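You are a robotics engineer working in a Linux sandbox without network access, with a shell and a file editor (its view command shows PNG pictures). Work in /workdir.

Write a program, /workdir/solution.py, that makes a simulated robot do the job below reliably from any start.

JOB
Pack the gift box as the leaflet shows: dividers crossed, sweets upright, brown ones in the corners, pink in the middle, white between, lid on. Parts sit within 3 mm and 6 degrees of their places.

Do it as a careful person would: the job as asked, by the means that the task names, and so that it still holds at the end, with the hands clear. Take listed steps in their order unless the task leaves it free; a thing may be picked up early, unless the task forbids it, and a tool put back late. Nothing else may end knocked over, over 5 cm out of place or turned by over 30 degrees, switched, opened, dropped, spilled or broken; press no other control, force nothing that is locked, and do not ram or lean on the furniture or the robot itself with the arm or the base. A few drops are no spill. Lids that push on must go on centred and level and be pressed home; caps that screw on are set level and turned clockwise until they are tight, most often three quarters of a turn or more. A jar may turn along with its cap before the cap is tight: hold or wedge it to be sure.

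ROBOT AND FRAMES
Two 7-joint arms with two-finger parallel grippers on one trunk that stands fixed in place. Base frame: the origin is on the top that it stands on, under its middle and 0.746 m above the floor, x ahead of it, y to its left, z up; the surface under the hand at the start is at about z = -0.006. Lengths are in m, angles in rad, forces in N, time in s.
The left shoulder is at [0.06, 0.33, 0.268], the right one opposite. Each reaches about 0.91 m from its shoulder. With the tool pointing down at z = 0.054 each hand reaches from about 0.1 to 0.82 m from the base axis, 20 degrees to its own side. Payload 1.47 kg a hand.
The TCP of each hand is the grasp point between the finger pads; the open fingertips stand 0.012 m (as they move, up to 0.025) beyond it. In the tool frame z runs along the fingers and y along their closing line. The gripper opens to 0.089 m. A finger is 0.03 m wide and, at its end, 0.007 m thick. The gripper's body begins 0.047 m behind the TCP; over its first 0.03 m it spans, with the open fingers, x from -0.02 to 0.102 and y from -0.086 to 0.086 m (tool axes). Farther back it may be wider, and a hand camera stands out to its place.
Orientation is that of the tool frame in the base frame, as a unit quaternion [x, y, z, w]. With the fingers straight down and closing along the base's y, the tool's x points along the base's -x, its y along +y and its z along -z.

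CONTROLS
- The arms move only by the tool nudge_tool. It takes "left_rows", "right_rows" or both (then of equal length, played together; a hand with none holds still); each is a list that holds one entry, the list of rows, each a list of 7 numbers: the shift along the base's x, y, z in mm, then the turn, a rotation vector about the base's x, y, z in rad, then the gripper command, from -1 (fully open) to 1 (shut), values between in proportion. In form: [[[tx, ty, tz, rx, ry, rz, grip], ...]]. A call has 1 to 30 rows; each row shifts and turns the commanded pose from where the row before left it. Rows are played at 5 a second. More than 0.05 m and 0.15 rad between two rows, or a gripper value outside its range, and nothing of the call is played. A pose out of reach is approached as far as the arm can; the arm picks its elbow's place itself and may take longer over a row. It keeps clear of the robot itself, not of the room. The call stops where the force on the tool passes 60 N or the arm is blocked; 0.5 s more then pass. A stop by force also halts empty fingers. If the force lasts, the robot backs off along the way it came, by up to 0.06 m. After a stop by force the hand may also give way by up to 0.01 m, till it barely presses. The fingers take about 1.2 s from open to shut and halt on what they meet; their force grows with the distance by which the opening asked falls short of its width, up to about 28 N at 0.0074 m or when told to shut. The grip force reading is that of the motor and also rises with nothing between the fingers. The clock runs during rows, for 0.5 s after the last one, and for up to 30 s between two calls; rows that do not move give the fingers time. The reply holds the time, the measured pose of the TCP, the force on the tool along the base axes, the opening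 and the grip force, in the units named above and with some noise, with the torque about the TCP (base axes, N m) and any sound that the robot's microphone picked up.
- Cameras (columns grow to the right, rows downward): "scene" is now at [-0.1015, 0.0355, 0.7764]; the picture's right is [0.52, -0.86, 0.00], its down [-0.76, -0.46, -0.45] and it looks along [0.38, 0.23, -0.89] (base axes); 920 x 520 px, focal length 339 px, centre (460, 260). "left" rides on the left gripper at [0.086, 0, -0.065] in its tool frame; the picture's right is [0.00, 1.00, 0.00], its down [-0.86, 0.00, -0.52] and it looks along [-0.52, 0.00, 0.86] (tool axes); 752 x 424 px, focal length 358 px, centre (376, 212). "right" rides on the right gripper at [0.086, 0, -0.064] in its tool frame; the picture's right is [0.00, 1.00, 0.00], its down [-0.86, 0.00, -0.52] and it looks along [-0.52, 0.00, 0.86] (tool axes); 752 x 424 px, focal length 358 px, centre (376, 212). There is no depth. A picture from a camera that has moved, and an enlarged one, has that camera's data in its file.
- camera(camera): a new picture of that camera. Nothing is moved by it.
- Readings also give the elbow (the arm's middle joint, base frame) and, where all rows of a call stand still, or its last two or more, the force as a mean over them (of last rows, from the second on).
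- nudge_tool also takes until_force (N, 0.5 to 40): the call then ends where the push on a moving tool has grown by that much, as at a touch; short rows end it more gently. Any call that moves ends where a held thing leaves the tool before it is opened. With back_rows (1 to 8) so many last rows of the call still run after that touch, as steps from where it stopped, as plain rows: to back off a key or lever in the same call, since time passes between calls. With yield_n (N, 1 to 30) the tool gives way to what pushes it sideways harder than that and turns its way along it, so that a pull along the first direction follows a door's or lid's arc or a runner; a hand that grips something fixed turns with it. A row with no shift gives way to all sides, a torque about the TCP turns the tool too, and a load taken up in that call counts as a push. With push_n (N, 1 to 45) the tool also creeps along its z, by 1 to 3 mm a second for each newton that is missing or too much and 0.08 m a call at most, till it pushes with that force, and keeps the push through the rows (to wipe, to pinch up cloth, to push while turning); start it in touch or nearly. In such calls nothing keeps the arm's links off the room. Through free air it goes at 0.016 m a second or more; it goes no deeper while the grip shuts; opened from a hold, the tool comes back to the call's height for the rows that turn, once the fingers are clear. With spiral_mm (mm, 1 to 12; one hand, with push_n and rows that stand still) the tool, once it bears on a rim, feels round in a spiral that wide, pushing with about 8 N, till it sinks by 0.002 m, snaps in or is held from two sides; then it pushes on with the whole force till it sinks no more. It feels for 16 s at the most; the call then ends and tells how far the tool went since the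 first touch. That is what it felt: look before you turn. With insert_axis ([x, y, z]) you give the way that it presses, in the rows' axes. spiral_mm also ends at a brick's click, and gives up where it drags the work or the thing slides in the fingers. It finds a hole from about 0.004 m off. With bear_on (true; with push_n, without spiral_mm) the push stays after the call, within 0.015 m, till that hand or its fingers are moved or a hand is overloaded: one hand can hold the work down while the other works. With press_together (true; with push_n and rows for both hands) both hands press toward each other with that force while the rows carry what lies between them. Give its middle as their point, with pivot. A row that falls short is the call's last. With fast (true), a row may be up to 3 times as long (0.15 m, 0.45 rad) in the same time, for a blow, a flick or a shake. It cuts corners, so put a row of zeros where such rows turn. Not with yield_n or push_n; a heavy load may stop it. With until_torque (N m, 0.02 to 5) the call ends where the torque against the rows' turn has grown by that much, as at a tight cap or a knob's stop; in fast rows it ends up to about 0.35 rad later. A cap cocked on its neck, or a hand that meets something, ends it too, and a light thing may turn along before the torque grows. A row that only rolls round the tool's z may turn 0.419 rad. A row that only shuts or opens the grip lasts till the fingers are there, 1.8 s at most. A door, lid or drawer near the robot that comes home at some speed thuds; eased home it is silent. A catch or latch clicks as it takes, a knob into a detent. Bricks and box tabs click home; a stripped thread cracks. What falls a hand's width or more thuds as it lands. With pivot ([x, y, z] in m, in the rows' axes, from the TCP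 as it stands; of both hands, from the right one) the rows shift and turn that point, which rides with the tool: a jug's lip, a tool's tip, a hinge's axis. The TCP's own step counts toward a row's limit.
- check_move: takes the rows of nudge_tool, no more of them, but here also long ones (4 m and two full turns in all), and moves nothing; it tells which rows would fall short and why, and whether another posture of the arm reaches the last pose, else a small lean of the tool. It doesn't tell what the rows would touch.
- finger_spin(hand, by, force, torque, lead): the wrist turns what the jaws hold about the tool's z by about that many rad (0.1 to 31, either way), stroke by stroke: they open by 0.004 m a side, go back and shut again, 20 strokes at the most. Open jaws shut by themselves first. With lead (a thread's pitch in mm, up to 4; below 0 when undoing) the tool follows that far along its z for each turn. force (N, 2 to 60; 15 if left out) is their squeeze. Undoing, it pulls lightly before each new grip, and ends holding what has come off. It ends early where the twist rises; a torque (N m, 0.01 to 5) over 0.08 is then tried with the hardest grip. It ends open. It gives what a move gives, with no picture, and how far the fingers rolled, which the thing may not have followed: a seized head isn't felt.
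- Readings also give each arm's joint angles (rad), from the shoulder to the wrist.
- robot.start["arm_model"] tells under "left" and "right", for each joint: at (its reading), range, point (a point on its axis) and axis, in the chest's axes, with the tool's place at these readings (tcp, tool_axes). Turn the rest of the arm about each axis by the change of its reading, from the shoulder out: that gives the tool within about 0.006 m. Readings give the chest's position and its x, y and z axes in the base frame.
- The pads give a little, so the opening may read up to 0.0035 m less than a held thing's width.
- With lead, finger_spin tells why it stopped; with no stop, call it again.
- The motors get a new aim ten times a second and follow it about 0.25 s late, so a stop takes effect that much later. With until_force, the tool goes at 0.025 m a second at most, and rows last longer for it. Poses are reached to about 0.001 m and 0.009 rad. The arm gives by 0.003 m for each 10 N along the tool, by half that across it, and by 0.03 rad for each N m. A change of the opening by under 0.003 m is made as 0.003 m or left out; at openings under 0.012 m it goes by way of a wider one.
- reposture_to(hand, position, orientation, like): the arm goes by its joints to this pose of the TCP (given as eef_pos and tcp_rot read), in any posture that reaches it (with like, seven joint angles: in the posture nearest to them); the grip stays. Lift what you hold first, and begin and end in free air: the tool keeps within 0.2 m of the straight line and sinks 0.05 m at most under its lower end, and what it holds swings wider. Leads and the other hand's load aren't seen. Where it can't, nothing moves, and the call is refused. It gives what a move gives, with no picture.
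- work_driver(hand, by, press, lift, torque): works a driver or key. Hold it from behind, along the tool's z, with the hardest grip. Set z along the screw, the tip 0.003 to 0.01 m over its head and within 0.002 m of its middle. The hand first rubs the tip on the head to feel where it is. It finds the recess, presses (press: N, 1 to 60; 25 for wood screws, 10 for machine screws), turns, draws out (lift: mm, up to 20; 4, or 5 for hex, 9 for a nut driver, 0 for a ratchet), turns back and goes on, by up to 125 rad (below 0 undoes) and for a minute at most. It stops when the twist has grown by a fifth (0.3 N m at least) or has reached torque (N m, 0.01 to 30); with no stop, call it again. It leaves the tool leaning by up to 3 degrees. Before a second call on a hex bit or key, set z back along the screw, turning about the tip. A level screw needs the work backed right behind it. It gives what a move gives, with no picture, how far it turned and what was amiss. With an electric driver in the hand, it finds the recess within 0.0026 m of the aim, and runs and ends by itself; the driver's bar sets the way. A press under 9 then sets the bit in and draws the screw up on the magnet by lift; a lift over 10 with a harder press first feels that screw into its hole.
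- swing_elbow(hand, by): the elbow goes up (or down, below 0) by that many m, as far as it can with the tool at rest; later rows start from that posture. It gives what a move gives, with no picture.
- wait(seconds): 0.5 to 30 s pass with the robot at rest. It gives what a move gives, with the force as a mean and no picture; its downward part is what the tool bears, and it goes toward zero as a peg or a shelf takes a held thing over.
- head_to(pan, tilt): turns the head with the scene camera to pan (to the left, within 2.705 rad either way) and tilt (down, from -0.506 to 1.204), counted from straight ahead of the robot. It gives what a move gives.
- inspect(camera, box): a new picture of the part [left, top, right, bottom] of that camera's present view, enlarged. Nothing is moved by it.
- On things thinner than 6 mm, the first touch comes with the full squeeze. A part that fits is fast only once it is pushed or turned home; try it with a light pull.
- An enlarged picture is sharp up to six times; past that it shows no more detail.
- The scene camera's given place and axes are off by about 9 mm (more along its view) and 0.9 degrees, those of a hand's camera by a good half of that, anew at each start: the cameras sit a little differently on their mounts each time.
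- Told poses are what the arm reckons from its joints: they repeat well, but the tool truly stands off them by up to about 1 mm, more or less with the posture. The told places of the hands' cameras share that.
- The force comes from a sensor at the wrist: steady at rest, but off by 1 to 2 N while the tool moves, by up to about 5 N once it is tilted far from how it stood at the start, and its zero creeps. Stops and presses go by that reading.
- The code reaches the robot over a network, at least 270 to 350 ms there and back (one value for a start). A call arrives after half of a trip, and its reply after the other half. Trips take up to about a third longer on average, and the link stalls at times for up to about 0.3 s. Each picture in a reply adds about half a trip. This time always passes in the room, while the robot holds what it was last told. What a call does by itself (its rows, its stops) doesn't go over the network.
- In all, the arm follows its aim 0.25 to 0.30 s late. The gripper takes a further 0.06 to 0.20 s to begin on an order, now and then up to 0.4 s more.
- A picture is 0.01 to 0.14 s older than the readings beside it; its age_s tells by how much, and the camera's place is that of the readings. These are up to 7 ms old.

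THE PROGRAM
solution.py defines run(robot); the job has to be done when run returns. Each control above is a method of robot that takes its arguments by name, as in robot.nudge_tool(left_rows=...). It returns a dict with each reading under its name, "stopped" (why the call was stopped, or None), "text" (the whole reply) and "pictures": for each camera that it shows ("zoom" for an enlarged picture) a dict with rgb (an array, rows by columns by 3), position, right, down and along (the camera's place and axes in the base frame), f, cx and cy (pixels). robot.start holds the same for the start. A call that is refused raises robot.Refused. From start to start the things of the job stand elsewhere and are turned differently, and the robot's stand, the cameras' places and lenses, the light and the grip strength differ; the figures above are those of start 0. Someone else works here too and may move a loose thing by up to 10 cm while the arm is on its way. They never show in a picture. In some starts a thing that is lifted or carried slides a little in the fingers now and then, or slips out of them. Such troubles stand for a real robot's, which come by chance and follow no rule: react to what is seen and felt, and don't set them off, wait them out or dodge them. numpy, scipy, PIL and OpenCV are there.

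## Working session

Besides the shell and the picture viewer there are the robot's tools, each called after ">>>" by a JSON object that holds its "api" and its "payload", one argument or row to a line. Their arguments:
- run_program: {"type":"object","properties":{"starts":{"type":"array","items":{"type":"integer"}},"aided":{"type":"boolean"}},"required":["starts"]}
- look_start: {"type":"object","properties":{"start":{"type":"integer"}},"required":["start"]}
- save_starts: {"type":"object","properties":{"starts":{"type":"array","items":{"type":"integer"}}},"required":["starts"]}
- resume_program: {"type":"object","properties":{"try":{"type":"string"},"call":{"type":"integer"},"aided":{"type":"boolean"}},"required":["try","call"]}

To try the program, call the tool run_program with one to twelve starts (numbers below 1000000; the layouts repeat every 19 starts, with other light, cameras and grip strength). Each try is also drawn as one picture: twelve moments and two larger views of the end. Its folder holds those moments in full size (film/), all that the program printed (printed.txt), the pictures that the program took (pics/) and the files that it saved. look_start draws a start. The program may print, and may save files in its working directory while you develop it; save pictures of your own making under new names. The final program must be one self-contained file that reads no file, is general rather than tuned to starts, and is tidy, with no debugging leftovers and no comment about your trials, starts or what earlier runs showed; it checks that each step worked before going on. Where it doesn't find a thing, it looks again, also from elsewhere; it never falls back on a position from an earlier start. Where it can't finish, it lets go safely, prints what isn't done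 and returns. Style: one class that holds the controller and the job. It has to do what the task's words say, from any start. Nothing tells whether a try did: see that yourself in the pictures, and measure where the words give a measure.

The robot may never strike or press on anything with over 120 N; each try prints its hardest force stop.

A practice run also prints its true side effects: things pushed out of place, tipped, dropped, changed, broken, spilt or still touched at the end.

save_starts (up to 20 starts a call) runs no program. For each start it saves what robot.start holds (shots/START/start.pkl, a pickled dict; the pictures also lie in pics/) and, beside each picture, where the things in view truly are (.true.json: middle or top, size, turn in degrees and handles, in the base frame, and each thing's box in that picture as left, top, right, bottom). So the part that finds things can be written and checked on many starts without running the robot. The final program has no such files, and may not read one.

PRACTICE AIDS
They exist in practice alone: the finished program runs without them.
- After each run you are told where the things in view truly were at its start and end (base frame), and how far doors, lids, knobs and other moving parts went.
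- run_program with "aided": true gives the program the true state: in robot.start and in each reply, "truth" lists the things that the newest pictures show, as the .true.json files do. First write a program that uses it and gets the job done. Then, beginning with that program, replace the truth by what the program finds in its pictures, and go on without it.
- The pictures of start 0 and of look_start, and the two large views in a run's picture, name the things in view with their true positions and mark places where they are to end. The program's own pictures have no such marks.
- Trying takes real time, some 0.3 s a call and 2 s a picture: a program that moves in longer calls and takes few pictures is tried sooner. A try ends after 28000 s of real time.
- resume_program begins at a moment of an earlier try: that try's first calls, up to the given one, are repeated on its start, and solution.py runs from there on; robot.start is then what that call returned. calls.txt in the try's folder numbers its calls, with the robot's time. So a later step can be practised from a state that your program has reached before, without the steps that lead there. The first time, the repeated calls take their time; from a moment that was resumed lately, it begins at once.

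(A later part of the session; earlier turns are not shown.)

```bash
cd /workdir && sed -n 1,450p dev/job.py
```

```text
# ---------------------------------------------------------------- the robot and the job

SIDE = {"left": 1, "right": -1}
OTHER = {"left": "right", "right": "left"}
SHOULDER = {"left": np.array([0.06, 0.33]), "right": np.array([0.06, -0.33])}
OPEN = 88.8 * MM
# A hand's pose is that of its nearly shut fingertips: z up the fingers, the camera toward -x.
FINGER = 24.8 * MM
TRAVEL_HEIGHT = 75 * MM
ATTEMPTS = 10

# The first two dividers have their slots up, the other two cross them.
SLOTS = ([pose_of(way * CELL / 2, 0, BOX_FLOOR + DIVIDER_HALF[2], QUARTER) for way in (1, -1)]
         + [pose_of(0, way * CELL / 2, BOX_FLOOR + DIVIDER_HALF[2]) for way in (-1, 1)])
CELLS = {(0, 0): "pink",
         (0, 1): "white", (1, 0): "white", (-1, 0): "white", (0, -1): "white",
         (1, 1): "brown", (-1, 1): "brown", (1, -1): "brown", (-1, -1): "brown"}
# Grips are (cost, the hand's pose in the thing's frame). Those on a divider fit between the crossing ones.
FACE_GRIPS = [(abs(along) * 50 + abs(lean) * 8,
               pose_of(along, 0, (8 * abs(lean) if along else 20 * abs(lean) - 7) * MM, pitch=lean))
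              for along in (0, -CELL, CELL) for lean in (0, -0.25, 0.25, 0.5)]
EDGE_GRIPS = [(step, pose_of((15 * step - 60) * MM, 0, -6 * MM)) for step in range(5)]
BOW_GRIPS = [(abs(lean) * 8 + yaw * 2, pose_of(z=LID_TOP + (2 + 15 * abs(lean)) * MM, yaw=yaw, pitch=lean))
             for yaw in (0, np.pi / 4) for lean in (0, -0.25, 0.25)]
DIVIDERS_TOP = BOX_FLOOR + 2 * DIVIDER_HALF[2]
# The fingers are too thick for a cell, so they stay just over the dividers.
OVER_DIVIDERS = DIVIDERS_TOP + 1.5 * MM
# How far below its middle an upright sweet and a fallen one are held.
CUP_DEPTH, BALL_DEPTH = 11.5 * MM, 5.5 * MM
# The openings that hold a sweet by its cup and draw it by its top, and how far off its place it may be left.
FIRM = SimpleNamespace(hold=27 * MM, draw=21 * MM, slack=1.6 * MM)
SOFT = SimpleNamespace(hold=25.2 * MM, draw=22.5 * MM, slack=1.8 * MM)
HANDLING = {"pink": SOFT, "white": FIRM, "brown": FIRM}
OUT_OF_CORNER = 9 * MM
MOST_LEAN = 0.87
MOST_SLIDE = 19 * MM
LID_DEPTH = 16 * MM
NUDGES = [np.array(way) * size * MM for size in (0.7, 1.5)
          for way in ((0, 0), (0, 1), (0, -1), (1, 0), (-1, 0), (1, 1), (-1, -1), (1, -1), (-1, 1))]
NUDGES += [np.array([along, 0]) * MM for along in (3, -3, 4.5, -4.5)]


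def need(condition, trouble):
    if not condition:
        raise RuntimeError(trouble)


def place_in(cell):
    """A sweet's pose in the box, with x pointing outward."""
    return pose_of(cell[0] * CELL, cell[1] * CELL, BOX_FLOOR + FOOT_BELOW, np.arctan2(cell[1], cell[0]))


def lid_gap(pose):
    """How far the worst side of a lid, given in the box's frame, is from being home."""
    sides = placed(pose, np.array([[1, 0, 0], [-1, 0, 0], [0, 1, 0], [0, -1, 0]]) * LID_HALF)
    return abs(sides[:, 2] - BOX_TOP + LID_DEPTH).max()


def alike(thing, turns):
    """The poses of a thing that looks alike in so many turns."""
    return [joined(thing, pose_of(yaw=2 * np.pi * turn / turns)) for turn in range(turns)]


def nearest_turn(thing, turns, other):
    """Of those poses, the one that is turned most like another."""
    return min(alike(thing, turns), key=lambda pose: abs(wrapped(pose[3] - other[3])))


def ways_round(thing, turns, grips, places, wide):
    """The ways to bring such a thing to one of some places in the box's frame, with the fingers this wide open."""
    return [SimpleNamespace(thing=pose, turns=turns, grip=grip, cost=cost, place=place, wide=wide)
            for pose, (cost, grip), place in product(alike(thing, turns), grips, places)]


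def crowding(pose, opening, obstacles):
    """How far, in mm all told, some balls (x, y, z, radius) reach into the room that the fingers take."""
    x, y, z = within(pose, obstacles[:, :3]).T / MM
    gaps = np.array([[abs(x) - half, abs(abs(y) - (opening / MM + thickness) / 2) - thickness / 2, start - z]
                     for half, thickness, start in ((15.5, 7, 0), (9, 14, 7.7))])
    return (obstacles[:, 3] / MM - np.linalg.norm(gaps.clip(0), axis=1)).clip(0).sum()


class BoxPacker:
    """Drives the robot through the leaflet's steps, checking each and repeating what failed."""

    def __init__(self, robot):
        self.robot = robot
        self.readings = dict(robot.start)
        self.jaw = dict.fromkeys(SIDE, OPEN)
        self.aim = {}
        for hand, side in SIDE.items():
            pose = self.hand_pose(hand)
            wound = self.bearing(hand, pose) + side * (np.pi + self.readings[hand + "_joint angles"][6])
            pose[3] = wound + wrapped(pose[3] - wound)
            self.aim[hand] = pose
        self.parked = set()
        self.lens = {}
        self.searches = {}
        self.table = -5 * MM
        self.box = None
        self.box_lost = True
        self.load = None
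        self.dividers_in = 0
        self.rack_place = None
        self.height_error = {}
        self.packed = set()
        self.in_doubt = None
        self.vacated = []
        self.bumps = []
        self.lid_place = None
        self.lid_on = False
        self.mishap = False
        self.spilt = False

    # ------------------------------------------------------------ moving

    def hand_pose(self, hand):
        turn = Rotation.from_quat(self.readings[hand + "_tcp_rot"]) * Rotation.from_euler("Y", np.pi)
        return np.r_[self.readings[hand + "_eef_pos"] - turn.apply([0, 0, FINGER]), turn.as_euler("ZYX")]

    def opening(self, hand):
        return self.readings[hand + "_opening"]

    def grips(self, hand):
        return self.readings[hand + "_grasp_force"] > 0.8 and self.opening(hand) > 1 * MM

    @staticmethod
    def bearing(hand, pose):
        return np.arctan2(pose[1] - SHOULDER[hand][1], pose[0] - SHOULDER[hand][0])

    def twist(self, hand, pose):
        """How far the wrist is from one end of its range, which spans nearly a full turn."""
        return SIDE[hand] * (pose[3] - self.bearing(hand, pose)) % (2 * np.pi)

    def unwound(self, hand, pose):
        """The same pose, with its yaw counted so that the wrist stays in its range on the way."""
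        return np.r_[pose[:3], self.bearing(hand, pose) + SIDE[hand] * self.twist(hand, pose), pose[4:]]

    def grip_command(self, hand):
        return float(np.clip(1 - 2 * self.jaw[hand] / OPEN, -1, 1))

    def rows(self, hand, start, goal, stride, turn=0.14):
        """Rows that lead from one pose to another, straight but for bows round the trunk and the arms' feet."""
        def steps(count):
            poses = np.linspace(start, goal, count + 1)
            gone = np.linspace(0, apart(start, goal), count + 1)
            for centre, room in ((SHOULDER[OTHER[hand]], 0.22), (np.zeros(2), 0.26), (SHOULDER[hand], 0.28)):
                radii = np.linalg.norm(poses[:, :2] - centre, axis=1)
                least = np.minimum(radii[0] + 10 * gone ** 2, radii[-1] + 10 * gone[::-1] ** 2).clip(0, room)
                poses[:, :2] += unit(poses[:, :2] - centre) * (least - radii).clip(0)[:, None]
            turns = Rotation.from_euler("ZYX", poses[:, 3:])
            points = poses[:, :3] + turns.apply([0, 0, FINGER])
            return np.diff(points, axis=0), (turns[1:] * turns[:-1].inv()).as_rotvec()

        length, angle = (40 * np.linalg.norm(part, axis=1).max() for part in steps(40))
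        shifts, turns = steps(int(max(length / stride, angle / turn)) + 1)
        return [step + [self.grip_command(hand)] for step in np.c_[shifts / MM, turns].tolist()]

    def play(self, hand, rows, rest=2, **options):
        """Plays the rows and `rest` still ones. Returns why they were stopped, or ''."""
        rows = rows + [[0.0] * 6 + [self.grip_command(hand)]] * rest
        for first in range(0, len(rows), 30):
            self.readings.update(self.robot.nudge_tool(**{hand + "_rows": [rows[first:first + 30]]}, **options))
            if self.readings["stopped"]:
                return self.readings["stopped"]
        return ""

    def drive(self, hand, goal, stride, unwind=False, **options):
        """Moves a hand toward a pose, starting over where the arm fell short. True if it got there."""
        self.parked.discard(hand)
        for _ in range(3):
            start = self.aim[hand]
            goal = np.r_[goal[:3], start[3] + wrapped(goal[3] - start[3]), goal[4:]]
            goal = self.unwound(hand, goal) if unwind else goal
            stopped = self.play(hand, self.rows(hand, start, goal, stride), **options)
            pose = self.hand_pose(hand)
            miss = joined(inverse(goal), pose)
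            if not stopped and abs(miss[:3]).max() < 2 * MM and abs(miss[3:]).max() < 0.02:
                self.aim[hand] = goal
                return True
            self.aim[hand] = self.unwound(hand, pose)
            if "left the tool" in stopped:
                self.play(hand, [])
                need(self.load is None or self.grips(hand), "it slipped out of the fingers")
            elif stopped or np.linalg.norm(self.readings[hand + "_ft_force"]) > 8:
                break
        return False

    def move(self, hand, goal, stride=0.035, **options):
        need(self.drive(hand, goal, stride, **options), "the hand did not get where it should")

    def feel(self, hand, goal, force=3.0):
        """Moves slowly toward a pose. True if the hand touched something on the way."""
        return not self.drive(hand, goal, 2 * MM, until_force=force)

    def settle(self, hand, goal):
        """Moves to a pose and corrects what the arm lands beside it."""
        self.move(hand, goal, stride=0.015)
        for _ in range(3):
            error = self.hand_pose(hand)[:3] - goal[:3]
            if abs(error).max() < 0.45 * MM:
                break
            self.aim[hand] = self.aim[hand] + pose_of(*(0.7 * error))
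            self.move(hand, goal)

    def set_jaw(self, hand, opening):
        self.jaw[hand] = opening
        if self.play(hand, [], rest=3):
            self.play(hand, [], rest=3)
            self.aim[hand] = self.unwound(hand, self.hand_pose(hand))

    def rise(self, hand, height=TRAVEL_HEIGHT):
        missing = self.table + height - self.aim[hand][2]
        if missing > 2 * MM:
            self.move(hand, raised(self.aim[hand], missing), stride=0.012)

    def travel(self, hand, goal, roughly=False):
        """Goes to or over a pose, above the things on the table and with the other arm out of the way."""
        self.park(OTHER[hand])
        height = TRAVEL_HEIGHT + BOX_TOP * (self.lid_place is not None)
        self.rise(hand, height)
        over = raised(goal, max(0.0, self.table + height - goal[2]))
        need(self.drive(hand, over, 0.035, unwind=True) or roughly, "the hand did not get where it should")

    def park(self, hand):
        if hand not in self.parked:
            side = SIDE[hand]
            self.drive(hand, raised(self.aim[hand], max(0.0, 0.125 - self.aim[hand][2])), 0.015)
            if not self.drive(hand, pose_of(0.18, side * 0.64, 0.2, side * 2.0), 0.035, unwind=True):
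                self.untangle(hand)
                raise RuntimeError("the arm did not get out of the way")
            self.parked.add(hand)

    def untangle(self, hand):
        """Brings an arm back to the posture that it began in."""
        start = self.robot.start
        self.readings.update(self.robot.reposture_to(
            hand=hand, position=list(start[hand + "_eef_pos"]), orientation=list(start[hand + "_tcp_rot"]),
            like=list(start[hand + "_joint angles"])))
        self.aim[hand] = self.unwound(hand, self.hand_pose(hand))

    # ------------------------------------------------------------ planning

    def can_reach(self, hand, poses):
        self.park(OTHER[hand])
        route = [self.aim[hand]]
        for pose in poses:
            pose = self.unwound(hand, pose)
            route += [raised(pose, 0.06), pose, raised(pose, 0.06)]
        rows = [row for leg in zip(route, route[1:]) for row in self.rows(hand, *leg, 0.15, 0.6)]
        return "every row is in reach" in self.robot.check_move(**{hand + "_rows": [rows]})["text"]

    def strain(self, hand, pose):
        """How awkward a pose is: near the wrist's stop or an arm's foot, far out, or facing the robot."""
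        margin = np.pi - abs(self.twist(hand, pose) - np.pi)
        distance = apart(placed(pose, [0, 0, 0.15]), SHOULDER[hand])
        if margin < 0.25 or not 0.15 < distance < 0.72:
            return np.inf
        return (ramp(margin, 0.7, 0.25) + distance + 2 * ramp(distance, 0.21, 0.15)
                + 8 * ramp(apart(pose, SHOULDER[OTHER[hand]]), 0.14, 0.09)
                + 0.2 * abs(wrapped(pose[3])) + 2 * ramp(abs(wrapped(pose[3])), 1.9, 2.8))

    def choose(self, ways, neighbours=(), roughly=False):
        """The easiest way that is in reach, with the hand for it."""
        obstacles, options = self.obstacles(neighbours), []
        for hand, way in product(SIDE, ways):
            poses = [joined(way.thing, way.grip), joined(self.box, way.place, way.grip)]
            cost = way.cost + sum(self.strain(hand, pose) for pose in poses)
            cost += 0.2 * abs(wrapped(poses[0][3] - poses[1][3])) + crowding(poses[0], way.wide, obstacles)
            cost += 0.3 if hand in self.parked else 0.1 * (abs(wrapped(poses[0][3] - self.aim[hand][3])) > 0.2)
            if cost < np.inf:
                options.append((cost, poses, SimpleNamespace(hand=hand, **vars(way))))
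        need(options, "it is out of reach")
        best = min(options, key=lambda option: option[0])[2]
        options.sort(key=lambda option: option[0] + 3 * (option[2].hand != best.hand))
        plan = next((plan for _, poses, plan in options[:80] if self.can_reach(plan.hand, poses)), None)
        need(plan or roughly, "it is out of reach")
        return plan or best

    def obstacles(self, sweets):
        """The box's rim and guides, what the fingers lately met and some sweets, as balls (x, y, z, radius)."""
        wall = np.array([[73.5, y, 38, 2.5] for y in range(-72, 73, 6)] + [[71, y, 27, 5] for y in (-24, 24)]) * MM
        walls = [np.c_[placed(self.box + pose_of(yaw=k * QUARTER), wall[:, :3]), wall[:, 3]] for k in range(4)]
        return np.vstack(walls + self.bumps + [[*pose[:3], CUP_RIM + 3 * MM] for pose in sweets])

    def square_to_box(self, hand):
        """The easiest yaw, in the box's frame, in which a hand stands square to the box."""
        return min((0, SIDE[hand] * QUARTER), key=lambda turn: self.strain(hand, self.box + pose_of(yaw=turn)))

    def in_box(self, pose):
        return abs(within(self.box, pose[:3])[:2]).max() < BOX_OUTER

    # ------------------------------------------------------------ looking

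    def look(self, hand):
        picture = self.robot.camera(camera=hand)["pictures"][hand]
        view = make_view(picture, self.lens.get(hand, np.zeros(7)))
        if hand in self.lens:
            hide_fingers(view, self.hand_pose(hand), self.opening(hand))
        return view

    def head_view(self, side):
        """An enlarged view of one half of the table, with the arms out of the way."""
        for hand in SIDE:
            self.park(hand)
        camera = self.robot.start["pictures"]["scene"]
        middle = np.array([camera["cx"] - SIDE[side] * 0.27 * camera["f"], camera["cy"]])
        half = np.array([0.42, 0.237]) * camera["f"]
        part = np.r_[middle - half, middle + half].astype(int).tolist()
        return make_view(self.robot.inspect(camera="scene", box=part)["pictures"]["zoom"], np.zeros(7))

    def sightings(self, side, search):
        """What a search finds in one view of the table after another: from the head, then from the hands."""
        hands = (side, OTHER[side])
        for hand in hands:
            yield from search(self.head_view(hand))
        for hand, y in product(hands, (0.24, 0.44, 0.04)):
            self.jaw[hand] = OPEN
            self.park(OTHER[hand])
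            self.rise(hand, 0.13)
            self.travel(hand, pose_of(0.28, SIDE[hand] * y, 0.22, SIDE[hand] * QUARTER, 0.3))
            yield from search(self.look(hand))

    def look_at(self, spot, height=TRAVEL_HEIGHT, unlike=None):
        """Brings a camera over a spot, facing another way than the hand `unlike`. Returns the hand and its view."""
        hands = sorted(SIDE, key=lambda hand: abs(apart(spot, SHOULDER[hand]) - 0.42) + 0.1 * (hand in self.parked))
        stands = []
        for hand, twist in product(hands, (2.4, 1.9, 0.6, 3.9)):
            yaw = self.bearing(hand, spot) + SIDE[hand] * twist
            if unlike is None or abs(wrapped(yaw - self.aim[unlike][3])) > 1.1:
                stands.append((hand, joined(pose_of(*spot[:2], self.table + height, yaw), pose_of(-15 * MM))))
        hand, pose = next(((hand, pose) for hand, pose in stands if self.can_reach(hand, [pose])), stands[0])
        self.jaw[hand] = OPEN
        self.travel(hand, pose, roughly=True)
        return hand, self.look(hand)

    def enlarged(self, hand, view, spot):
        half = (view.centre + 0.5) / 3
        middle = project(view, spot[:3]).clip(half, 5 * half)
        part = np.r_[middle - half, middle + half].astype(int).tolist()
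        return balanced_like(view, make_view(self.robot.inspect(camera=hand, box=part)["pictures"]["zoom"], view.lens))

    def find(self, name, side, search):
        """The next sighting of a kind of thing. When the sightings run out, the search begins anew."""
        found = next(self.searches[name], None) if name in self.searches else None
        if found is None:
            self.searches[name] = self.sightings(side, search)
            found = next(self.searches[name], None)
        need(found is not None, f"no {name} is to be seen")
        return found

    def squares(self, view, area, model):
        pose = find_square(view, area, self.table, model)
        return [] if pose is None else [pose]

    def note_box(self, pose):
        """Keeps the box's pose, with its sides numbered as before."""
        before = 0.0 if self.box is None else self.box[3]
        self.box = pose_of(*pose[:2], self.table, before + wrapped(pose[3] - before, QUARTER))

    def find_box(self):
        self.note_box(self.find("box", "left", lambda view: self.squares(view, TABLE_AREA, BOX)))
        self.box_lost = False

    def measure_box(self, view):
        """Updates the box's pose from a close view. False if the view does not show it."""
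        guesses = [self.box] + self.squares(view, (*self.box[:2], 0.22), BOX)
        guesses = [pose_of(*guess[:2], self.table, guess[3]) for guess in guesses]
        pose, share = best_fit(view, BOX, guesses, [5 * MM, 5 * MM, 0.5 * MM, 0.05, 0, 0], 4 * MM)
        if share > 0.35:
            self.note_box(pose)
            self.searches.pop("box", None)
        self.box_lost = share <= 0.35
        return not self.box_lost

    def see_box(self, hand):
        """A view from a hand, in which the box has been measured."""
        view = self.look(hand)
        need(self.measure_box(view), "the box is not where it was seen")
        return view

    def calibrate(self, hand):
        """Finds how a hand's camera sits, from views of the empty box and of the fingers over its floor."""
        self.jaw[hand] = 60 * MM
        yaw, views, poses = self.square_to_box(hand), [], []
        for offset in ((0.02, 0.04, 0.15), (0, -0.025, 0.085)):
            self.travel(hand, joined(self.box, pose_of(yaw=yaw), pose_of(*offset)))
            views.append(self.look(hand))
            poses.append(find_square(views[-1], (*self.box[:2], 0.25), self.table, BOX))
            self.box_lost = poses[-1] is None
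            need(not self.box_lost, "the box is not where it was seen")
            self.note_box(poses[-1])
        need(apart(*poses) < 8 * MM, "the box moved")
        inside = joined(self.box, pose_of(z=18 * MM, yaw=yaw))
        self.travel(hand, inside)
        need(not self.feel(hand, inside), "something is in the box")
        views.append(self.look(hand))
        fingers = joined(self.hand_pose(hand), pose_of(z=3.9 * MM))
        lens, box, agreed = fit_lens(views, poses[-1], fingers, self.opening(hand))
        need(agreed, "the views of the box do not agree")
        self.lens[hand], self.table = lens, box[2]
        self.note_box(box)

    # ------------------------------------------------------------ picking and placing

    def approach(self, thing, search, ways, neighbours=()):
        """Hovers over a thing until a fresh look finds it right under the hand. Returns the plan for it."""
        for look in range(5):
            plan = self.choose(ways(thing), neighbours, roughly=look == 0)
            self.jaw[plan.hand] = plan.wide
            self.travel(plan.hand, joined(plan.thing, plan.grip), roughly=look == 0)
            found = search(self.look(plan.hand), thing[:2])
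            need(found, "it is not where it was seen")
            thing = min(found, key=lambda pose: apart(pose, plan.thing))
            if look > 0 and apart(thing, plan.thing) < 3 * MM:
                plan.thing = nearest_turn(thing, plan.turns, plan.thing)
                return plan
        raise RuntimeError("it does not keep still")

    def take(self, plan, clearance, opening, leeway=0.0):
        """Lowers the open fingers round a thing, feeling for the last stretch, closes them and lifts it."""
        hand, goal = plan.hand, joined(plan.thing, plan.grip)
        self.settle(hand, raised(goal, clearance))
        touched = self.feel(hand, goal)
        tips = placed(self.hand_pose(hand), [[0, way * (plan.wide / 2 + 3 * MM), 0] for way in (-1, 1)])
        self.bumps += [[*tip, 3 * MM] for tip in tips]
        need(not touched or self.hand_pose(hand)[2] < goal[2] + leeway, "the fingers met something")
        if touched:
            self.drive(hand, raised(self.aim[hand], -1 * MM), 4 * MM)
        self.set_jaw(hand, opening)
        self.load = plan
        need(self.grips(hand), "the fingers closed on nothing")
        plan.held = joined(inverse(self.hand_pose(hand)), plan.thing)
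        plan.held[1] = 0
        self.move(hand, raised(self.aim[hand], 15 * MM), stride=4 * MM)
        self.bumps = []

    def let_go(self, hand, opening):
        self.load = None
        self.set_jaw(hand, opening)

    def seat(self, plan):
        """The hand's pose that brings the held thing to its place."""
        return joined(self.box, plan.place, inverse(plan.held))

    def line_up(self, plan, heights):
        """Lowers a held thing toward its place in stages, looking at the box before each."""
        hand, stage = plan.hand, 0
```

```bash
cd /workdir && sed -n 450,900p dev/job.py
```

```text
        hand, stage = plan.hand, 0
        self.travel(hand, self.seat(plan))
        for _ in range(len(heights) + 5):
            need(self.grips(hand), "it slipped out of the fingers")
            before = self.seat(plan)
            if not self.measure_box(self.look(hand)):
                self.rise(hand, 0.15)
                self.see_box(hand)
            goal = self.seat(plan)
            if apart(goal, before) + BOX_OUTER * abs(wrapped(goal[3] - before[3])) > 4 * MM:
                self.travel(hand, goal)
                stage = 0
            else:
                need(stage == 0 or not self.feel(hand, raised(goal, heights[stage])), "it met something")
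                self.settle(hand, raised(goal, heights[stage]))
                stage += 1
            if stage == len(heights):
                return
        raise RuntimeError("it does not keep still")

    def lower_in(self, hand, seat):
        """Lowers by feel; where it catches, lifts a little and tries beside it. Returns how far it stays short."""
        def press(force):
            self.feel(hand, np.r_[self.aim[hand][:2], seat[2] - 5 * MM, seat[3:]], force)
            return self.hand_pose(hand)[2] - seat[2]

        for x, y in NUDGES[1:] + NUDGES[:1]:
            short = press(2.5)
            if 1.5 * MM < short < 6.5 * MM:
                short = press(9.0)
            if short < 4.5 * MM:
                return short
            self.move(hand, raised(self.aim[hand], 2.5 * MM))
            self.settle(hand, raised(seat, short + 2 * MM) + pose_of(*turned(seat[3]) @ [x, y, 0]))
        return press(2.5)

    def recover(self):
        """Sets down what a hand still holds, where it was taken from, and lifts both hands clear."""
        plan, self.load = self.load, None
        if plan is not None:
            self.searches.clear()
            self.mishap = True
            if self.grips(plan.hand):
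                goal = joined(plan.thing, inverse(plan.held))
                self.travel(plan.hand, goal)
                self.settle(plan.hand, raised(goal, 25 * MM))
                self.lower_in(plan.hand, goal)
            self.set_jaw(plan.hand, plan.wide)
        for hand in SIDE:
            self.rise(hand)

    # ------------------------------------------------------------ dividers

    def loose_dividers(self, view, area, spread, slots_up):
        z = self.table + DIVIDER_IN_RACK
        found = [np.r_[pose[:2], z, pose[3:]] for pose in find_dividers(view, area, z, spread)
                 if apart(pose, self.box) > BOX_OUTER and (notch_depth(view, pose) > 0.14) == slots_up]
        return sorted(found, key=lambda pose: -pose[0])

    def pack_divider(self, number):
        slots_up, places = number < 2, [SLOTS[number], SLOTS[number] + pose_of(yaw=np.pi)]
        fallen = self.fallen_divider(slots_up) if self.mishap and self.rack_place is not None else None
        plan = self.take_from_rack(slots_up, places) if fallen is None else self.pick_up_divider(fallen, places)
        hand = plan.hand
        plan.held[[3, 5]] = 0
        view = seen_from(self.hand_pose(hand), self.look(hand))
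        plan.held, _ = fit([view], DIVIDER, slid_to_corners(view, plan.held, 3 * MM),
                           [2 * MM, 0.5 * MM, 0, 0.01, 0, 0], 1.2 * MM)
        self.line_up(plan, [BOX_TOP - BOX_FLOOR + MOST_SLIDE] * 2)
        need(self.lower_in(hand, self.seat(plan)) < MOST_SLIDE, "it does not go into its guides")
        self.let_go(hand, 14 * MM)
        self.rise(hand)
        self.press_divider(hand, plan.place[3])
        self.dividers_in += 1

    def take_from_rack(self, slots_up, places):
        divider = self.find(f"divider with its slots {'up' if slots_up else 'down'}", "left",
                            lambda view: self.loose_dividers(view, TABLE_AREA, LEVEL, slots_up))
        plan = self.approach(divider, lambda view, near: self.loose_dividers(view, (*near, 0.14), SLIDING, slots_up),
                             lambda pose: ways_round(pose, 2, FACE_GRIPS, places, 20 * MM))
        self.rack_place = plan.thing
        self.take(plan, 18 * MM - plan.grip[2], 0)
        return plan

    def press_divider(self, hand, yaw=None):
        """Presses on the dividers that run one way, to feel that they are down and how high the hand reads them."""
        top = pose_of(z=DIVIDERS_TOP - 1 * MM, yaw=self.square_to_box(hand) if yaw is None else yaw)
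        self.jaw[hand] = 41 * MM
        self.travel(hand, joined(self.box, top))
        self.see_box(hand)
        goal = joined(self.box, top)
        self.travel(hand, goal)
        self.settle(hand, raised(goal, 20 * MM))
        self.feel(hand, raised(goal, -6 * MM))
        error = self.hand_pose(hand)[2] - goal[2]
        need(abs(error) < 3.5 * MM, "a divider does not stand as high as it should")
        self.height_error[hand] = error

    # ------------------------------------------------------------ dividers that have fallen

    def strays(self, spot):
        """Two views of a spot, and the dividers there that stand neither in the rack nor in their guides."""
        def in_rack(pose):
            level = abs(turned(*pose[3:])[2, 2]) > 0.997 and abs(pose[2] - self.table - DIVIDER_IN_RACK) < 7 * MM
            return level and not self.in_box(pose)

        hand, view = self.look_at(spot, 0.14)
        views = [view, self.look_at(spot, 0.14, unlike=hand)[1]]
        known = [joined(self.box, slot) for slot in SLOTS[:self.dividers_in]]
        found = any_dividers(views, (*spot[:2], 0.14), self.table, known)
        return views, sorted((item for item in found if not in_rack(item[0])), key=lambda item: -item[1])

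    def fallen_divider(self, slots_up):
        """A divider that lies between the rack and the box, with its z toward the edge that belongs on top."""
        for part in (0.5, 0, 1):
            for glimpse, share in self.strays(self.rack_place + part * (self.box - self.rack_place))[1]:
                views, found = self.strays(glimpse) if share > 0.4 else ([], [])
                if found and found[0][1] > 0.62:
                    sides = [found[0][0], joined(found[0][0], pose_of(roll=np.pi))]
                    return sorted(sides, key=lambda pose: sum(notch_depth(view, pose) for view in views))[slots_up]
        return None

    def pick_up_divider(self, pose, places):
        """Takes a fallen divider by its faces if it still stands, else by its edges. Returns the plan for it."""
        upright, standing = pose_of(*pose[:5]), abs(wrapped(pose[5])) < np.pi / 4
        plan = self.choose(ways_round(upright, 2, FACE_GRIPS if standing else EDGE_GRIPS, places,
                                      (20 + 12 * abs(np.sin(pose[5]))) * MM))
        self.jaw[plan.hand] = plan.wide
        self.travel(plan.hand, raised(joined(plan.thing, plan.grip), 0.06))
        self.take(plan, 30 * MM, *((0, 3 * MM) if standing else (20 * MM, 6.5 * MM)))
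        self.rise(plan.hand, 0.13)
        return plan if standing else self.hand_over(plan, joined(inverse(plan.thing), pose), places)

    def hand_over(self, plan, lie, places):
        """Passes a divider that is held by its edges to the other hand, which takes it by its faces."""
        giver, taker = plan.hand, OTHER[plan.hand]
        top_side = np.sign(placed(lie, [0, 0, 1])[1])
        offer = joined(pose_of(0.36, 0, 0.3, roll=-SIDE[giver] * np.pi / 4),
                       pose_of(yaw=np.pi * (top_side == SIDE[giver])))
        divider = joined(offer, pose_of(roll=-top_side * QUARTER), pose_of(yaw=np.pi))
        grip = FACE_GRIPS[0][1] if plan.grip[0] < -50 * MM else pose_of(-CELL)
        self.move(giver, joined(offer, inverse(plan.held)), unwind=True)
        self.jaw[taker] = 24 * MM
        self.move(taker, joined(divider, grip, pose_of(z=0.06)), unwind=True)
        self.move(taker, joined(divider, grip), stride=6 * MM)
        self.set_jaw(taker, 0)
        need(self.grips(taker), "the other hand closed on nothing")
        self.let_go(giver, 34 * MM)
        place = min(places, key=lambda place: self.strain(taker, joined(self.box, place, grip)))
        self.load = SimpleNamespace(hand=taker, thing=self.rack_place, held=inverse(grip), place=place, wide=20 * MM)
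        self.move(giver, joined(self.aim[giver], pose_of(z=0.08)), stride=0.01)
        return self.load

    # ------------------------------------------------------------ sweets

    def tray_level(self):
        """The height of the middle of a sweet on the tray."""
        return self.table + TRAY_FLOOR + FOOT_BELOW

    def loose_sweets(self, view, area, z, kind):
        return [pose_of(*sweet.pose[:2], z) for sweet in find_sweets(view, area, z, 24)
                if sweet.kind == kind and apart(sweet.pose, self.box) > 0.088]

    def next_sweet(self, kind):
        """An upright sweet of a kind and its neighbours. After a mishap, none is taken to be upright unseen."""
        def search(view):
            spots = sweet_spots(view, TABLE_AREA, z)[::-1] if self.spilt else []
            return self.loose_sweets(view, TABLE_AREA, z, kind) + [spot for spot in spots if not self.in_box(spot)]

        z = self.tray_level()
        if not self.spilt:
            return self.find(f"{kind} sweet", "right", search), []
        for spot in self.sightings("right", search):
            sweet = self.stand_up(spot)
            if sweet and sweet.kind == kind:
                return sweet.pose, sweet.neighbours
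        raise RuntimeError(f"no {kind} sweet is to be seen")

    def pack_sweet(self, cell):
        kind, handling = CELLS[cell], HANDLING[CELLS[cell]]
        grips = [(0, pose_of(-OUT_OF_CORNER * all(cell), 0, -CUP_DEPTH, yaw)) for yaw in (0, np.pi)]
        sweet, neighbours = self.next_sweet(kind)
        plan = self.approach(sweet, lambda view, near: self.loose_sweets(view, (*near, 0.055), sweet[2], kind),
                             lambda pose: ways_round(pose, 12, grips, [place_in(cell)], 44 * MM), neighbours)
        hand, self.in_doubt = plan.hand, cell
        self.vacated.append(plan.thing)
        self.take(plan, 18 * MM + CUP_DEPTH, handling.hold)
        plan.held[4:] = 0
        drop = OVER_DIVIDERS + self.height_error[hand] + plan.held[2] - plan.place[2]
        self.line_up(plan, (drop + 20 * MM, drop))
        for opening in (35 * MM, 24.5 * MM, 32 * MM):
            self.let_go(hand, opening)
        self.rise(hand)
        view = self.look(hand)
        self.measure_box(view)
        self.centre_sweet(cell, self.offset(cell, hand, view))
        self.in_doubt = None

    def offset(self, cell, hand, view):
        """How far a sweet stands from the middle of its cell, along the box's axes. Infinite if it is not seen."""
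        place = place_in(cell)
        if CELLS[cell] == "brown":
            close = self.enlarged(hand, view, joined(self.box, place))
            pose, plainness = slid_to_brown(seen_from(self.box, close), place)
            seen = plainness > 0.2
        else:
            pose, share = fit([seen_from(self.box, view)], SWEETS[CELLS[cell]], place, [5 * MM, 5 * MM, 0, 0, 0, 0])
            seen = share > 0.5
        return (pose - place)[:2] if seen else np.full(2, np.inf)

    def centre_sweet(self, cell, offset):
        """Counts a cell as packed once its sweet stands in the middle, drawing it there by its top if need be."""
        slack = 2.2 * MM if cell in self.packed else HANDLING[CELLS[cell]].slack
        self.packed.discard(cell)
        if np.linalg.norm(offset) > slack:
            place, self.in_doubt = place_in(cell), cell
            sweet = self.examine(joined(self.box, place))
            need(sweet and sweet.upright and sweet.kind == CELLS[cell], "it does not stand in its cell")
            if not any(cell):
                place[3] = np.arctan2(*within(self.box, sweet.pose[:3])[1::-1]) + QUARTER
            back = (OUT_OF_CORNER + 1.5 * MM) * all(cell)
            grips = [(0, pose_of(-back, 0, OVER_DIVIDERS - place[2], yaw)) for yaw in (0, np.pi)]
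            self.draw_to_middle(cell, self.choose(ways_round(joined(self.box, place), 1, grips, [place], 32 * MM)))
        self.packed.add(cell)

    def draw_to_middle(self, cell, plan):
        """Pinches a sweet above the dividers and moves it over. In a corner the fingers have little room."""
        hand, handling, room = plan.hand, HANDLING[CELLS[cell]], (2 if all(cell) else 7) * MM
        grip = raised(plan.grip, self.height_error[hand])
        self.jaw[hand] = plan.wide
        for draws in range(4):
            self.travel(hand, joined(self.box, plan.place, grip))
            offset = self.offset(cell, hand, self.see_box(hand))
            need(np.isfinite(offset).all(), "it does not stand in its cell")
            if np.linalg.norm(offset) < handling.slack + 0.25 * MM * (draws - 1):
                return
            outward, across, _ = np.r_[offset, 0] @ turned(plan.place[3])
            start, end = (joined(self.box, plan.place, pose_of(min(x, 0), y), grip)
                          for x, y in ((outward, np.clip(across, -room, room)), (-outward, 0)))
            self.settle(hand, raised(start, 16 * MM))
            need(not self.feel(hand, start), "the fingers met something")
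            self.set_jaw(hand, handling.draw)
            self.settle(hand, raised(end, 1 * MM))
            self.set_jaw(hand, plan.wide)
        raise RuntimeError("it does not stay in the middle of its cell")

    # ------------------------------------------------------------ sweets that have fallen

    def cell_at(self, spot):
        return next((cell for cell in CELLS if apart(spot, joined(self.box, place_in(cell))) < 14 * MM), None)

    def check_sweets(self):
        """Takes out of the box what has fallen into it, and centres the sweets that were pushed aside."""
        _, view = self.look_at(self.box, 0.12)
        need(self.measure_box(view), "the box is not where it was seen")
        spots = [joined(self.box, place_in(self.in_doubt))] if self.in_doubt else []
        for spot in sweet_spots(view, (*self.box[:2], 0.12), self.tray_level()) + spots:
            if self.in_box(spot) and self.cell_at(spot) not in self.packed:
                self.stand_up(spot)
        hand, view = self.look_at(self.box, 0.12)
        need(self.measure_box(view), "the box is not where it was seen")
        for cell, offset in [(cell, self.offset(cell, hand, view)) for cell in sorted(self.packed)]:
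            self.centre_sweet(cell, offset)
        self.in_doubt = None

    def examine(self, spot):
        """The sweet nearest a spot, as enlarged views from two sides show it, with its neighbours. Or None."""
        hand, view = self.look_at(spot)
        spots = sweet_spots(view, (*spot[:2], 0.11), self.tray_level())
        spot = min((other for other in spots if apart(other, spot) < 0.035),
                   key=lambda other: apart(other, spot), default=spot)
        first = self.enlarged(hand, view, spot)
        sweet = recognise([first, self.enlarged(*self.look_at(spot, unlike=hand), spot)], spot)
        if sweet:
            sweet.neighbours = [other for other in spots if other is not spot and apart(other, sweet.pose) > 0.024]
        return sweet

    def stand_up(self, spot):
        """Sees to it that the loose sweet at a spot stands upright and out of the box. Returns it, or None."""
        sweet, berth = self.examine(spot), None
        cell = sweet and self.cell_at(sweet.pose)
        if cell and sweet.upright and sweet.kind == CELLS[cell]:
            self.packed.add(cell)
        if sweet is None or cell in self.packed:
            return None
        for _ in range(7):
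            if sweet.upright and not self.in_box(sweet.pose):
                return sweet
            berth = self.free_spot(sweet) if berth is None else berth
            self.shift_sweet(sweet, berth)
            sweet = self.examine(berth)
            need(sweet, "it is not where it was set down")
        raise RuntimeError("it does not stand up")

    def free_spot(self, sweet):
        """A place that a sweet was taken from and where no other one lies now."""
        for spot in reversed(self.vacated):
            others = sweet_spots(self.look_at(spot)[1], (*spot[:2], 0.08), self.tray_level())
            if all(apart(other, spot) > 0.048 or apart(other, sweet.pose) < 0.024 for other in others):
                return spot
        return self.vacated[-1] if self.in_box(sweet.pose) and self.vacated else sweet.pose

    def shift_sweet(self, sweet, spot):
        """Takes a sweet however it lies and sets it down at a spot, as nearly upright as the hand can lean."""
        lowest = self.table + (DIVIDERS_TOP - 0.7 * MM) * self.in_box(sweet.pose)
        height = max(-BALL_DEPTH, lowest - sweet.pose[2])
        width = 2 * np.sqrt(BALL ** 2 - np.clip(height, 0, 9 * MM) ** 2)
        obstacles, picks = self.obstacles(sweet.neighbours), []
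        for turn, back, wide in product(range(24), (-11, -5, 0, 5, 11), (width + 15 * MM, width + 8 * MM)):
            thing = pose_of(*sweet.pose[:3], self.box[3] + turn * np.pi / 12)
            grip = pose_of(-back * MM, 0, height)
            axis = within(thing, placed(sweet.pose, [0, 0, 1]))
            lean = np.clip(wrapped(np.arctan2(-axis[0], axis[2]) - 1) + 1, 0, MOST_LEAN * (back >= 0))
            cost = 4 * np.arccos(min((turned(0, lean) @ axis)[2], 1)) + abs(back - 5 * lean) / 6 - 140 * wide
            picks.append((cost + 2 * crowding(joined(thing, grip), wide, obstacles), thing, grip, lean, wide))
        ways = []
        for cost, thing, grip, lean, wide in sorted(picks, key=lambda pick: pick[0])[:12]:
            places = [joined(inverse(self.box), pose_of(*spot[:3], k * np.pi / 4, lean)) for k in range(8)]
            ways += ways_round(thing, 1, [(cost, grip)], places, wide)
        plan = self.choose(ways)
        hand = plan.hand
        plan.thing = raised(plan.thing, self.height_error[hand])
        self.jaw[hand] = plan.wide
        self.travel(hand, joined(plan.thing, plan.grip))
        self.take(plan, 26 * MM, width - 4 * MM, 2 * MM)
        self.travel(hand, self.seat(plan))
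        self.move(hand, raised(self.seat(plan), 35 * MM))
        self.feel(hand, raised(self.seat(plan), -5 * MM), 2)
        self.let_go(hand, 44 * MM)
        self.rise(hand)

    # ------------------------------------------------------------ lid

    def lids(self, view, area):
        if self.lid_place is None:
            return [pose_of(*pose[:2], self.table, pose[3]) for pose in self.squares(view, area, LID)
                    if not self.in_box(pose)]
        pose = find_fallen_lid(view, area, self.table)
        return [] if pose is None else [pose]

    def measure_lid(self, plan):
        plan.held, share = best_fit(seen_from(self.hand_pose(plan.hand), self.look(plan.hand)), LID,
                                    [raised(plan.held, -slide * MM) for slide in (0, 7, 14)],
                                    [5 * MM, 5 * MM, 3 * MM, 0.1, 0.05, 0.05], 8 * MM)
        need(share > 0.5, "it is not in the fingers")

    def press_lid(self, plan, nudge):
        """Sets the lid level on the box and presses it down. True if it went home."""
        hand = plan.hand
        for height in (10 * MM, 3 * MM):
            self.measure_lid(plan)
            self.settle(hand, raised(self.seat(plan), LID_DEPTH + height) + pose_of(*nudge))
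        goal = raised(self.aim[hand], -LID_DEPTH - 20 * MM)
        for force in (4, 15, 30):
            self.feel(hand, goal, force)
            self.measure_lid(plan)
            gap = lid_gap(joined(inverse(self.box), self.hand_pose(hand), plan.held))
            if gap > LID_DEPTH - 4 * MM or (force > 4 and gap < 2 * MM):
                break
        return gap < 2 * MM

    def put_lid(self):
        def ways(pose):
            return ways_round(pose, 4, BOW_GRIPS, alike(pose_of(z=BOX_TOP - LID_DEPTH), 4), 60 * MM)

        lid = self.find("lid", "left", lambda view: self.lids(view, TABLE_AREA))
        clear_of_box = self.lid_place is None or apart(lid, self.box) > 0.19
        if clear_of_box:
            self.check_sweets()
            # The held lid will hide the box, so the hand for it looks at the box now.
            plan = self.choose(ways(lid), roughly=True)
            self.travel(plan.hand, raised(joined(self.box, plan.place, plan.grip), 0.05), roughly=True)
            self.see_box(plan.hand)
        plan = self.approach(lid, lambda view, near: self.lids(view, (*near, 0.22)), ways)
        hand = plan.hand
        self.lid_place = plan.thing if self.lid_place is None else self.lid_place
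        self.take(plan, 22 * MM, 30 * MM)
        plan.thing = nearest_turn(self.lid_place, 4, plan.thing)
        need(clear_of_box, "it lay against the box")
        for nudge in NUDGES[:5]:
            self.travel(hand, self.seat(plan))
            if self.press_lid(plan, 1.7 * nudge):
                break
        else:
            raise RuntimeError("it does not go home")
        self.let_go(hand, 60 * MM)
        self.rise(hand, 0.14)
        pose, share = fit([seen_from(self.box, self.look(hand))], LID, plan.place, [5 * MM] * 3 + [0.05] * 3)
        need(share > 0.5 and lid_gap(pose) < 3 * MM, "it does not stay on")
        self.lid_on = True

    # ------------------------------------------------------------ the job

    def pending(self):
        """The steps that are still to do, in their order: (name, action, arguments)."""
        steps = [(f"check of the {hand} camera", self.calibrate, (hand,))
                 for hand in ("right", "left") if hand not in self.lens]
        steps += [(f"divider {number + 1}", self.pack_divider, (number,))
                  for number in range(self.dividers_in, len(SLOTS))]
        steps += [(f"check of the dividers by the {hand} hand", self.press_divider, (hand,))
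                  for hand in SIDE if hand not in self.height_error]
        steps += [("check of the sweets", self.check_sweets, ())] * bool(self.in_doubt)
        steps += [(f"{kind} sweet {cell}", self.pack_sweet, (cell,))
                  for cell, kind in CELLS.items() if cell not in self.packed]
        return steps + [("lid", self.put_lid, ())] * (not self.lid_on)

    def trouble_with(self, action, *arguments):
        """Does something. Returns what went wrong, or None."""
        try:
            action(*arguments)
        except (RuntimeError, self.robot.Refused) as trouble:
            return str(trouble)
        return None

    def attempt(self, action, arguments):
        """Tries a step once, and frees the hands if it fails. Returns what went wrong, or None."""
        trouble = self.trouble_with(self.find_box) if self.box_lost else None
        trouble = trouble or self.trouble_with(action, *arguments)
        if trouble:
            self.trouble_with(self.recover)
        return trouble

    def begin(self):
        self.robot.head_to(pan=0.0, tilt=1.1)
        for hand in SIDE:
            self.drive(hand, np.r_[0.35, self.aim[hand][1], 0.28, self.aim[hand][3:]], 0.035)

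    def work(self):
        failures = Counter()
        while steps := self.pending():
            name, action, arguments = steps[0]
            trouble = self.attempt(action, arguments)
            failures[name] += bool(trouble)
            self.mishap = bool(trouble) and (self.mishap or failures[name] > 1)
            if self.mishap and action == self.pack_sweet:
                self.in_doubt = arguments[0]
            self.spilt |= bool(self.in_doubt)
            if failures[name] == ATTEMPTS:
                print(f"Not done: {name} ({trouble})", *(later[0] for later in steps[1:]), sep=", ")
                break
        for hand in SIDE:
            self.trouble_with(self.park, hand)


def run(robot):
    packer = BoxPacker(robot)
    packer.begin()
    packer.work()
```

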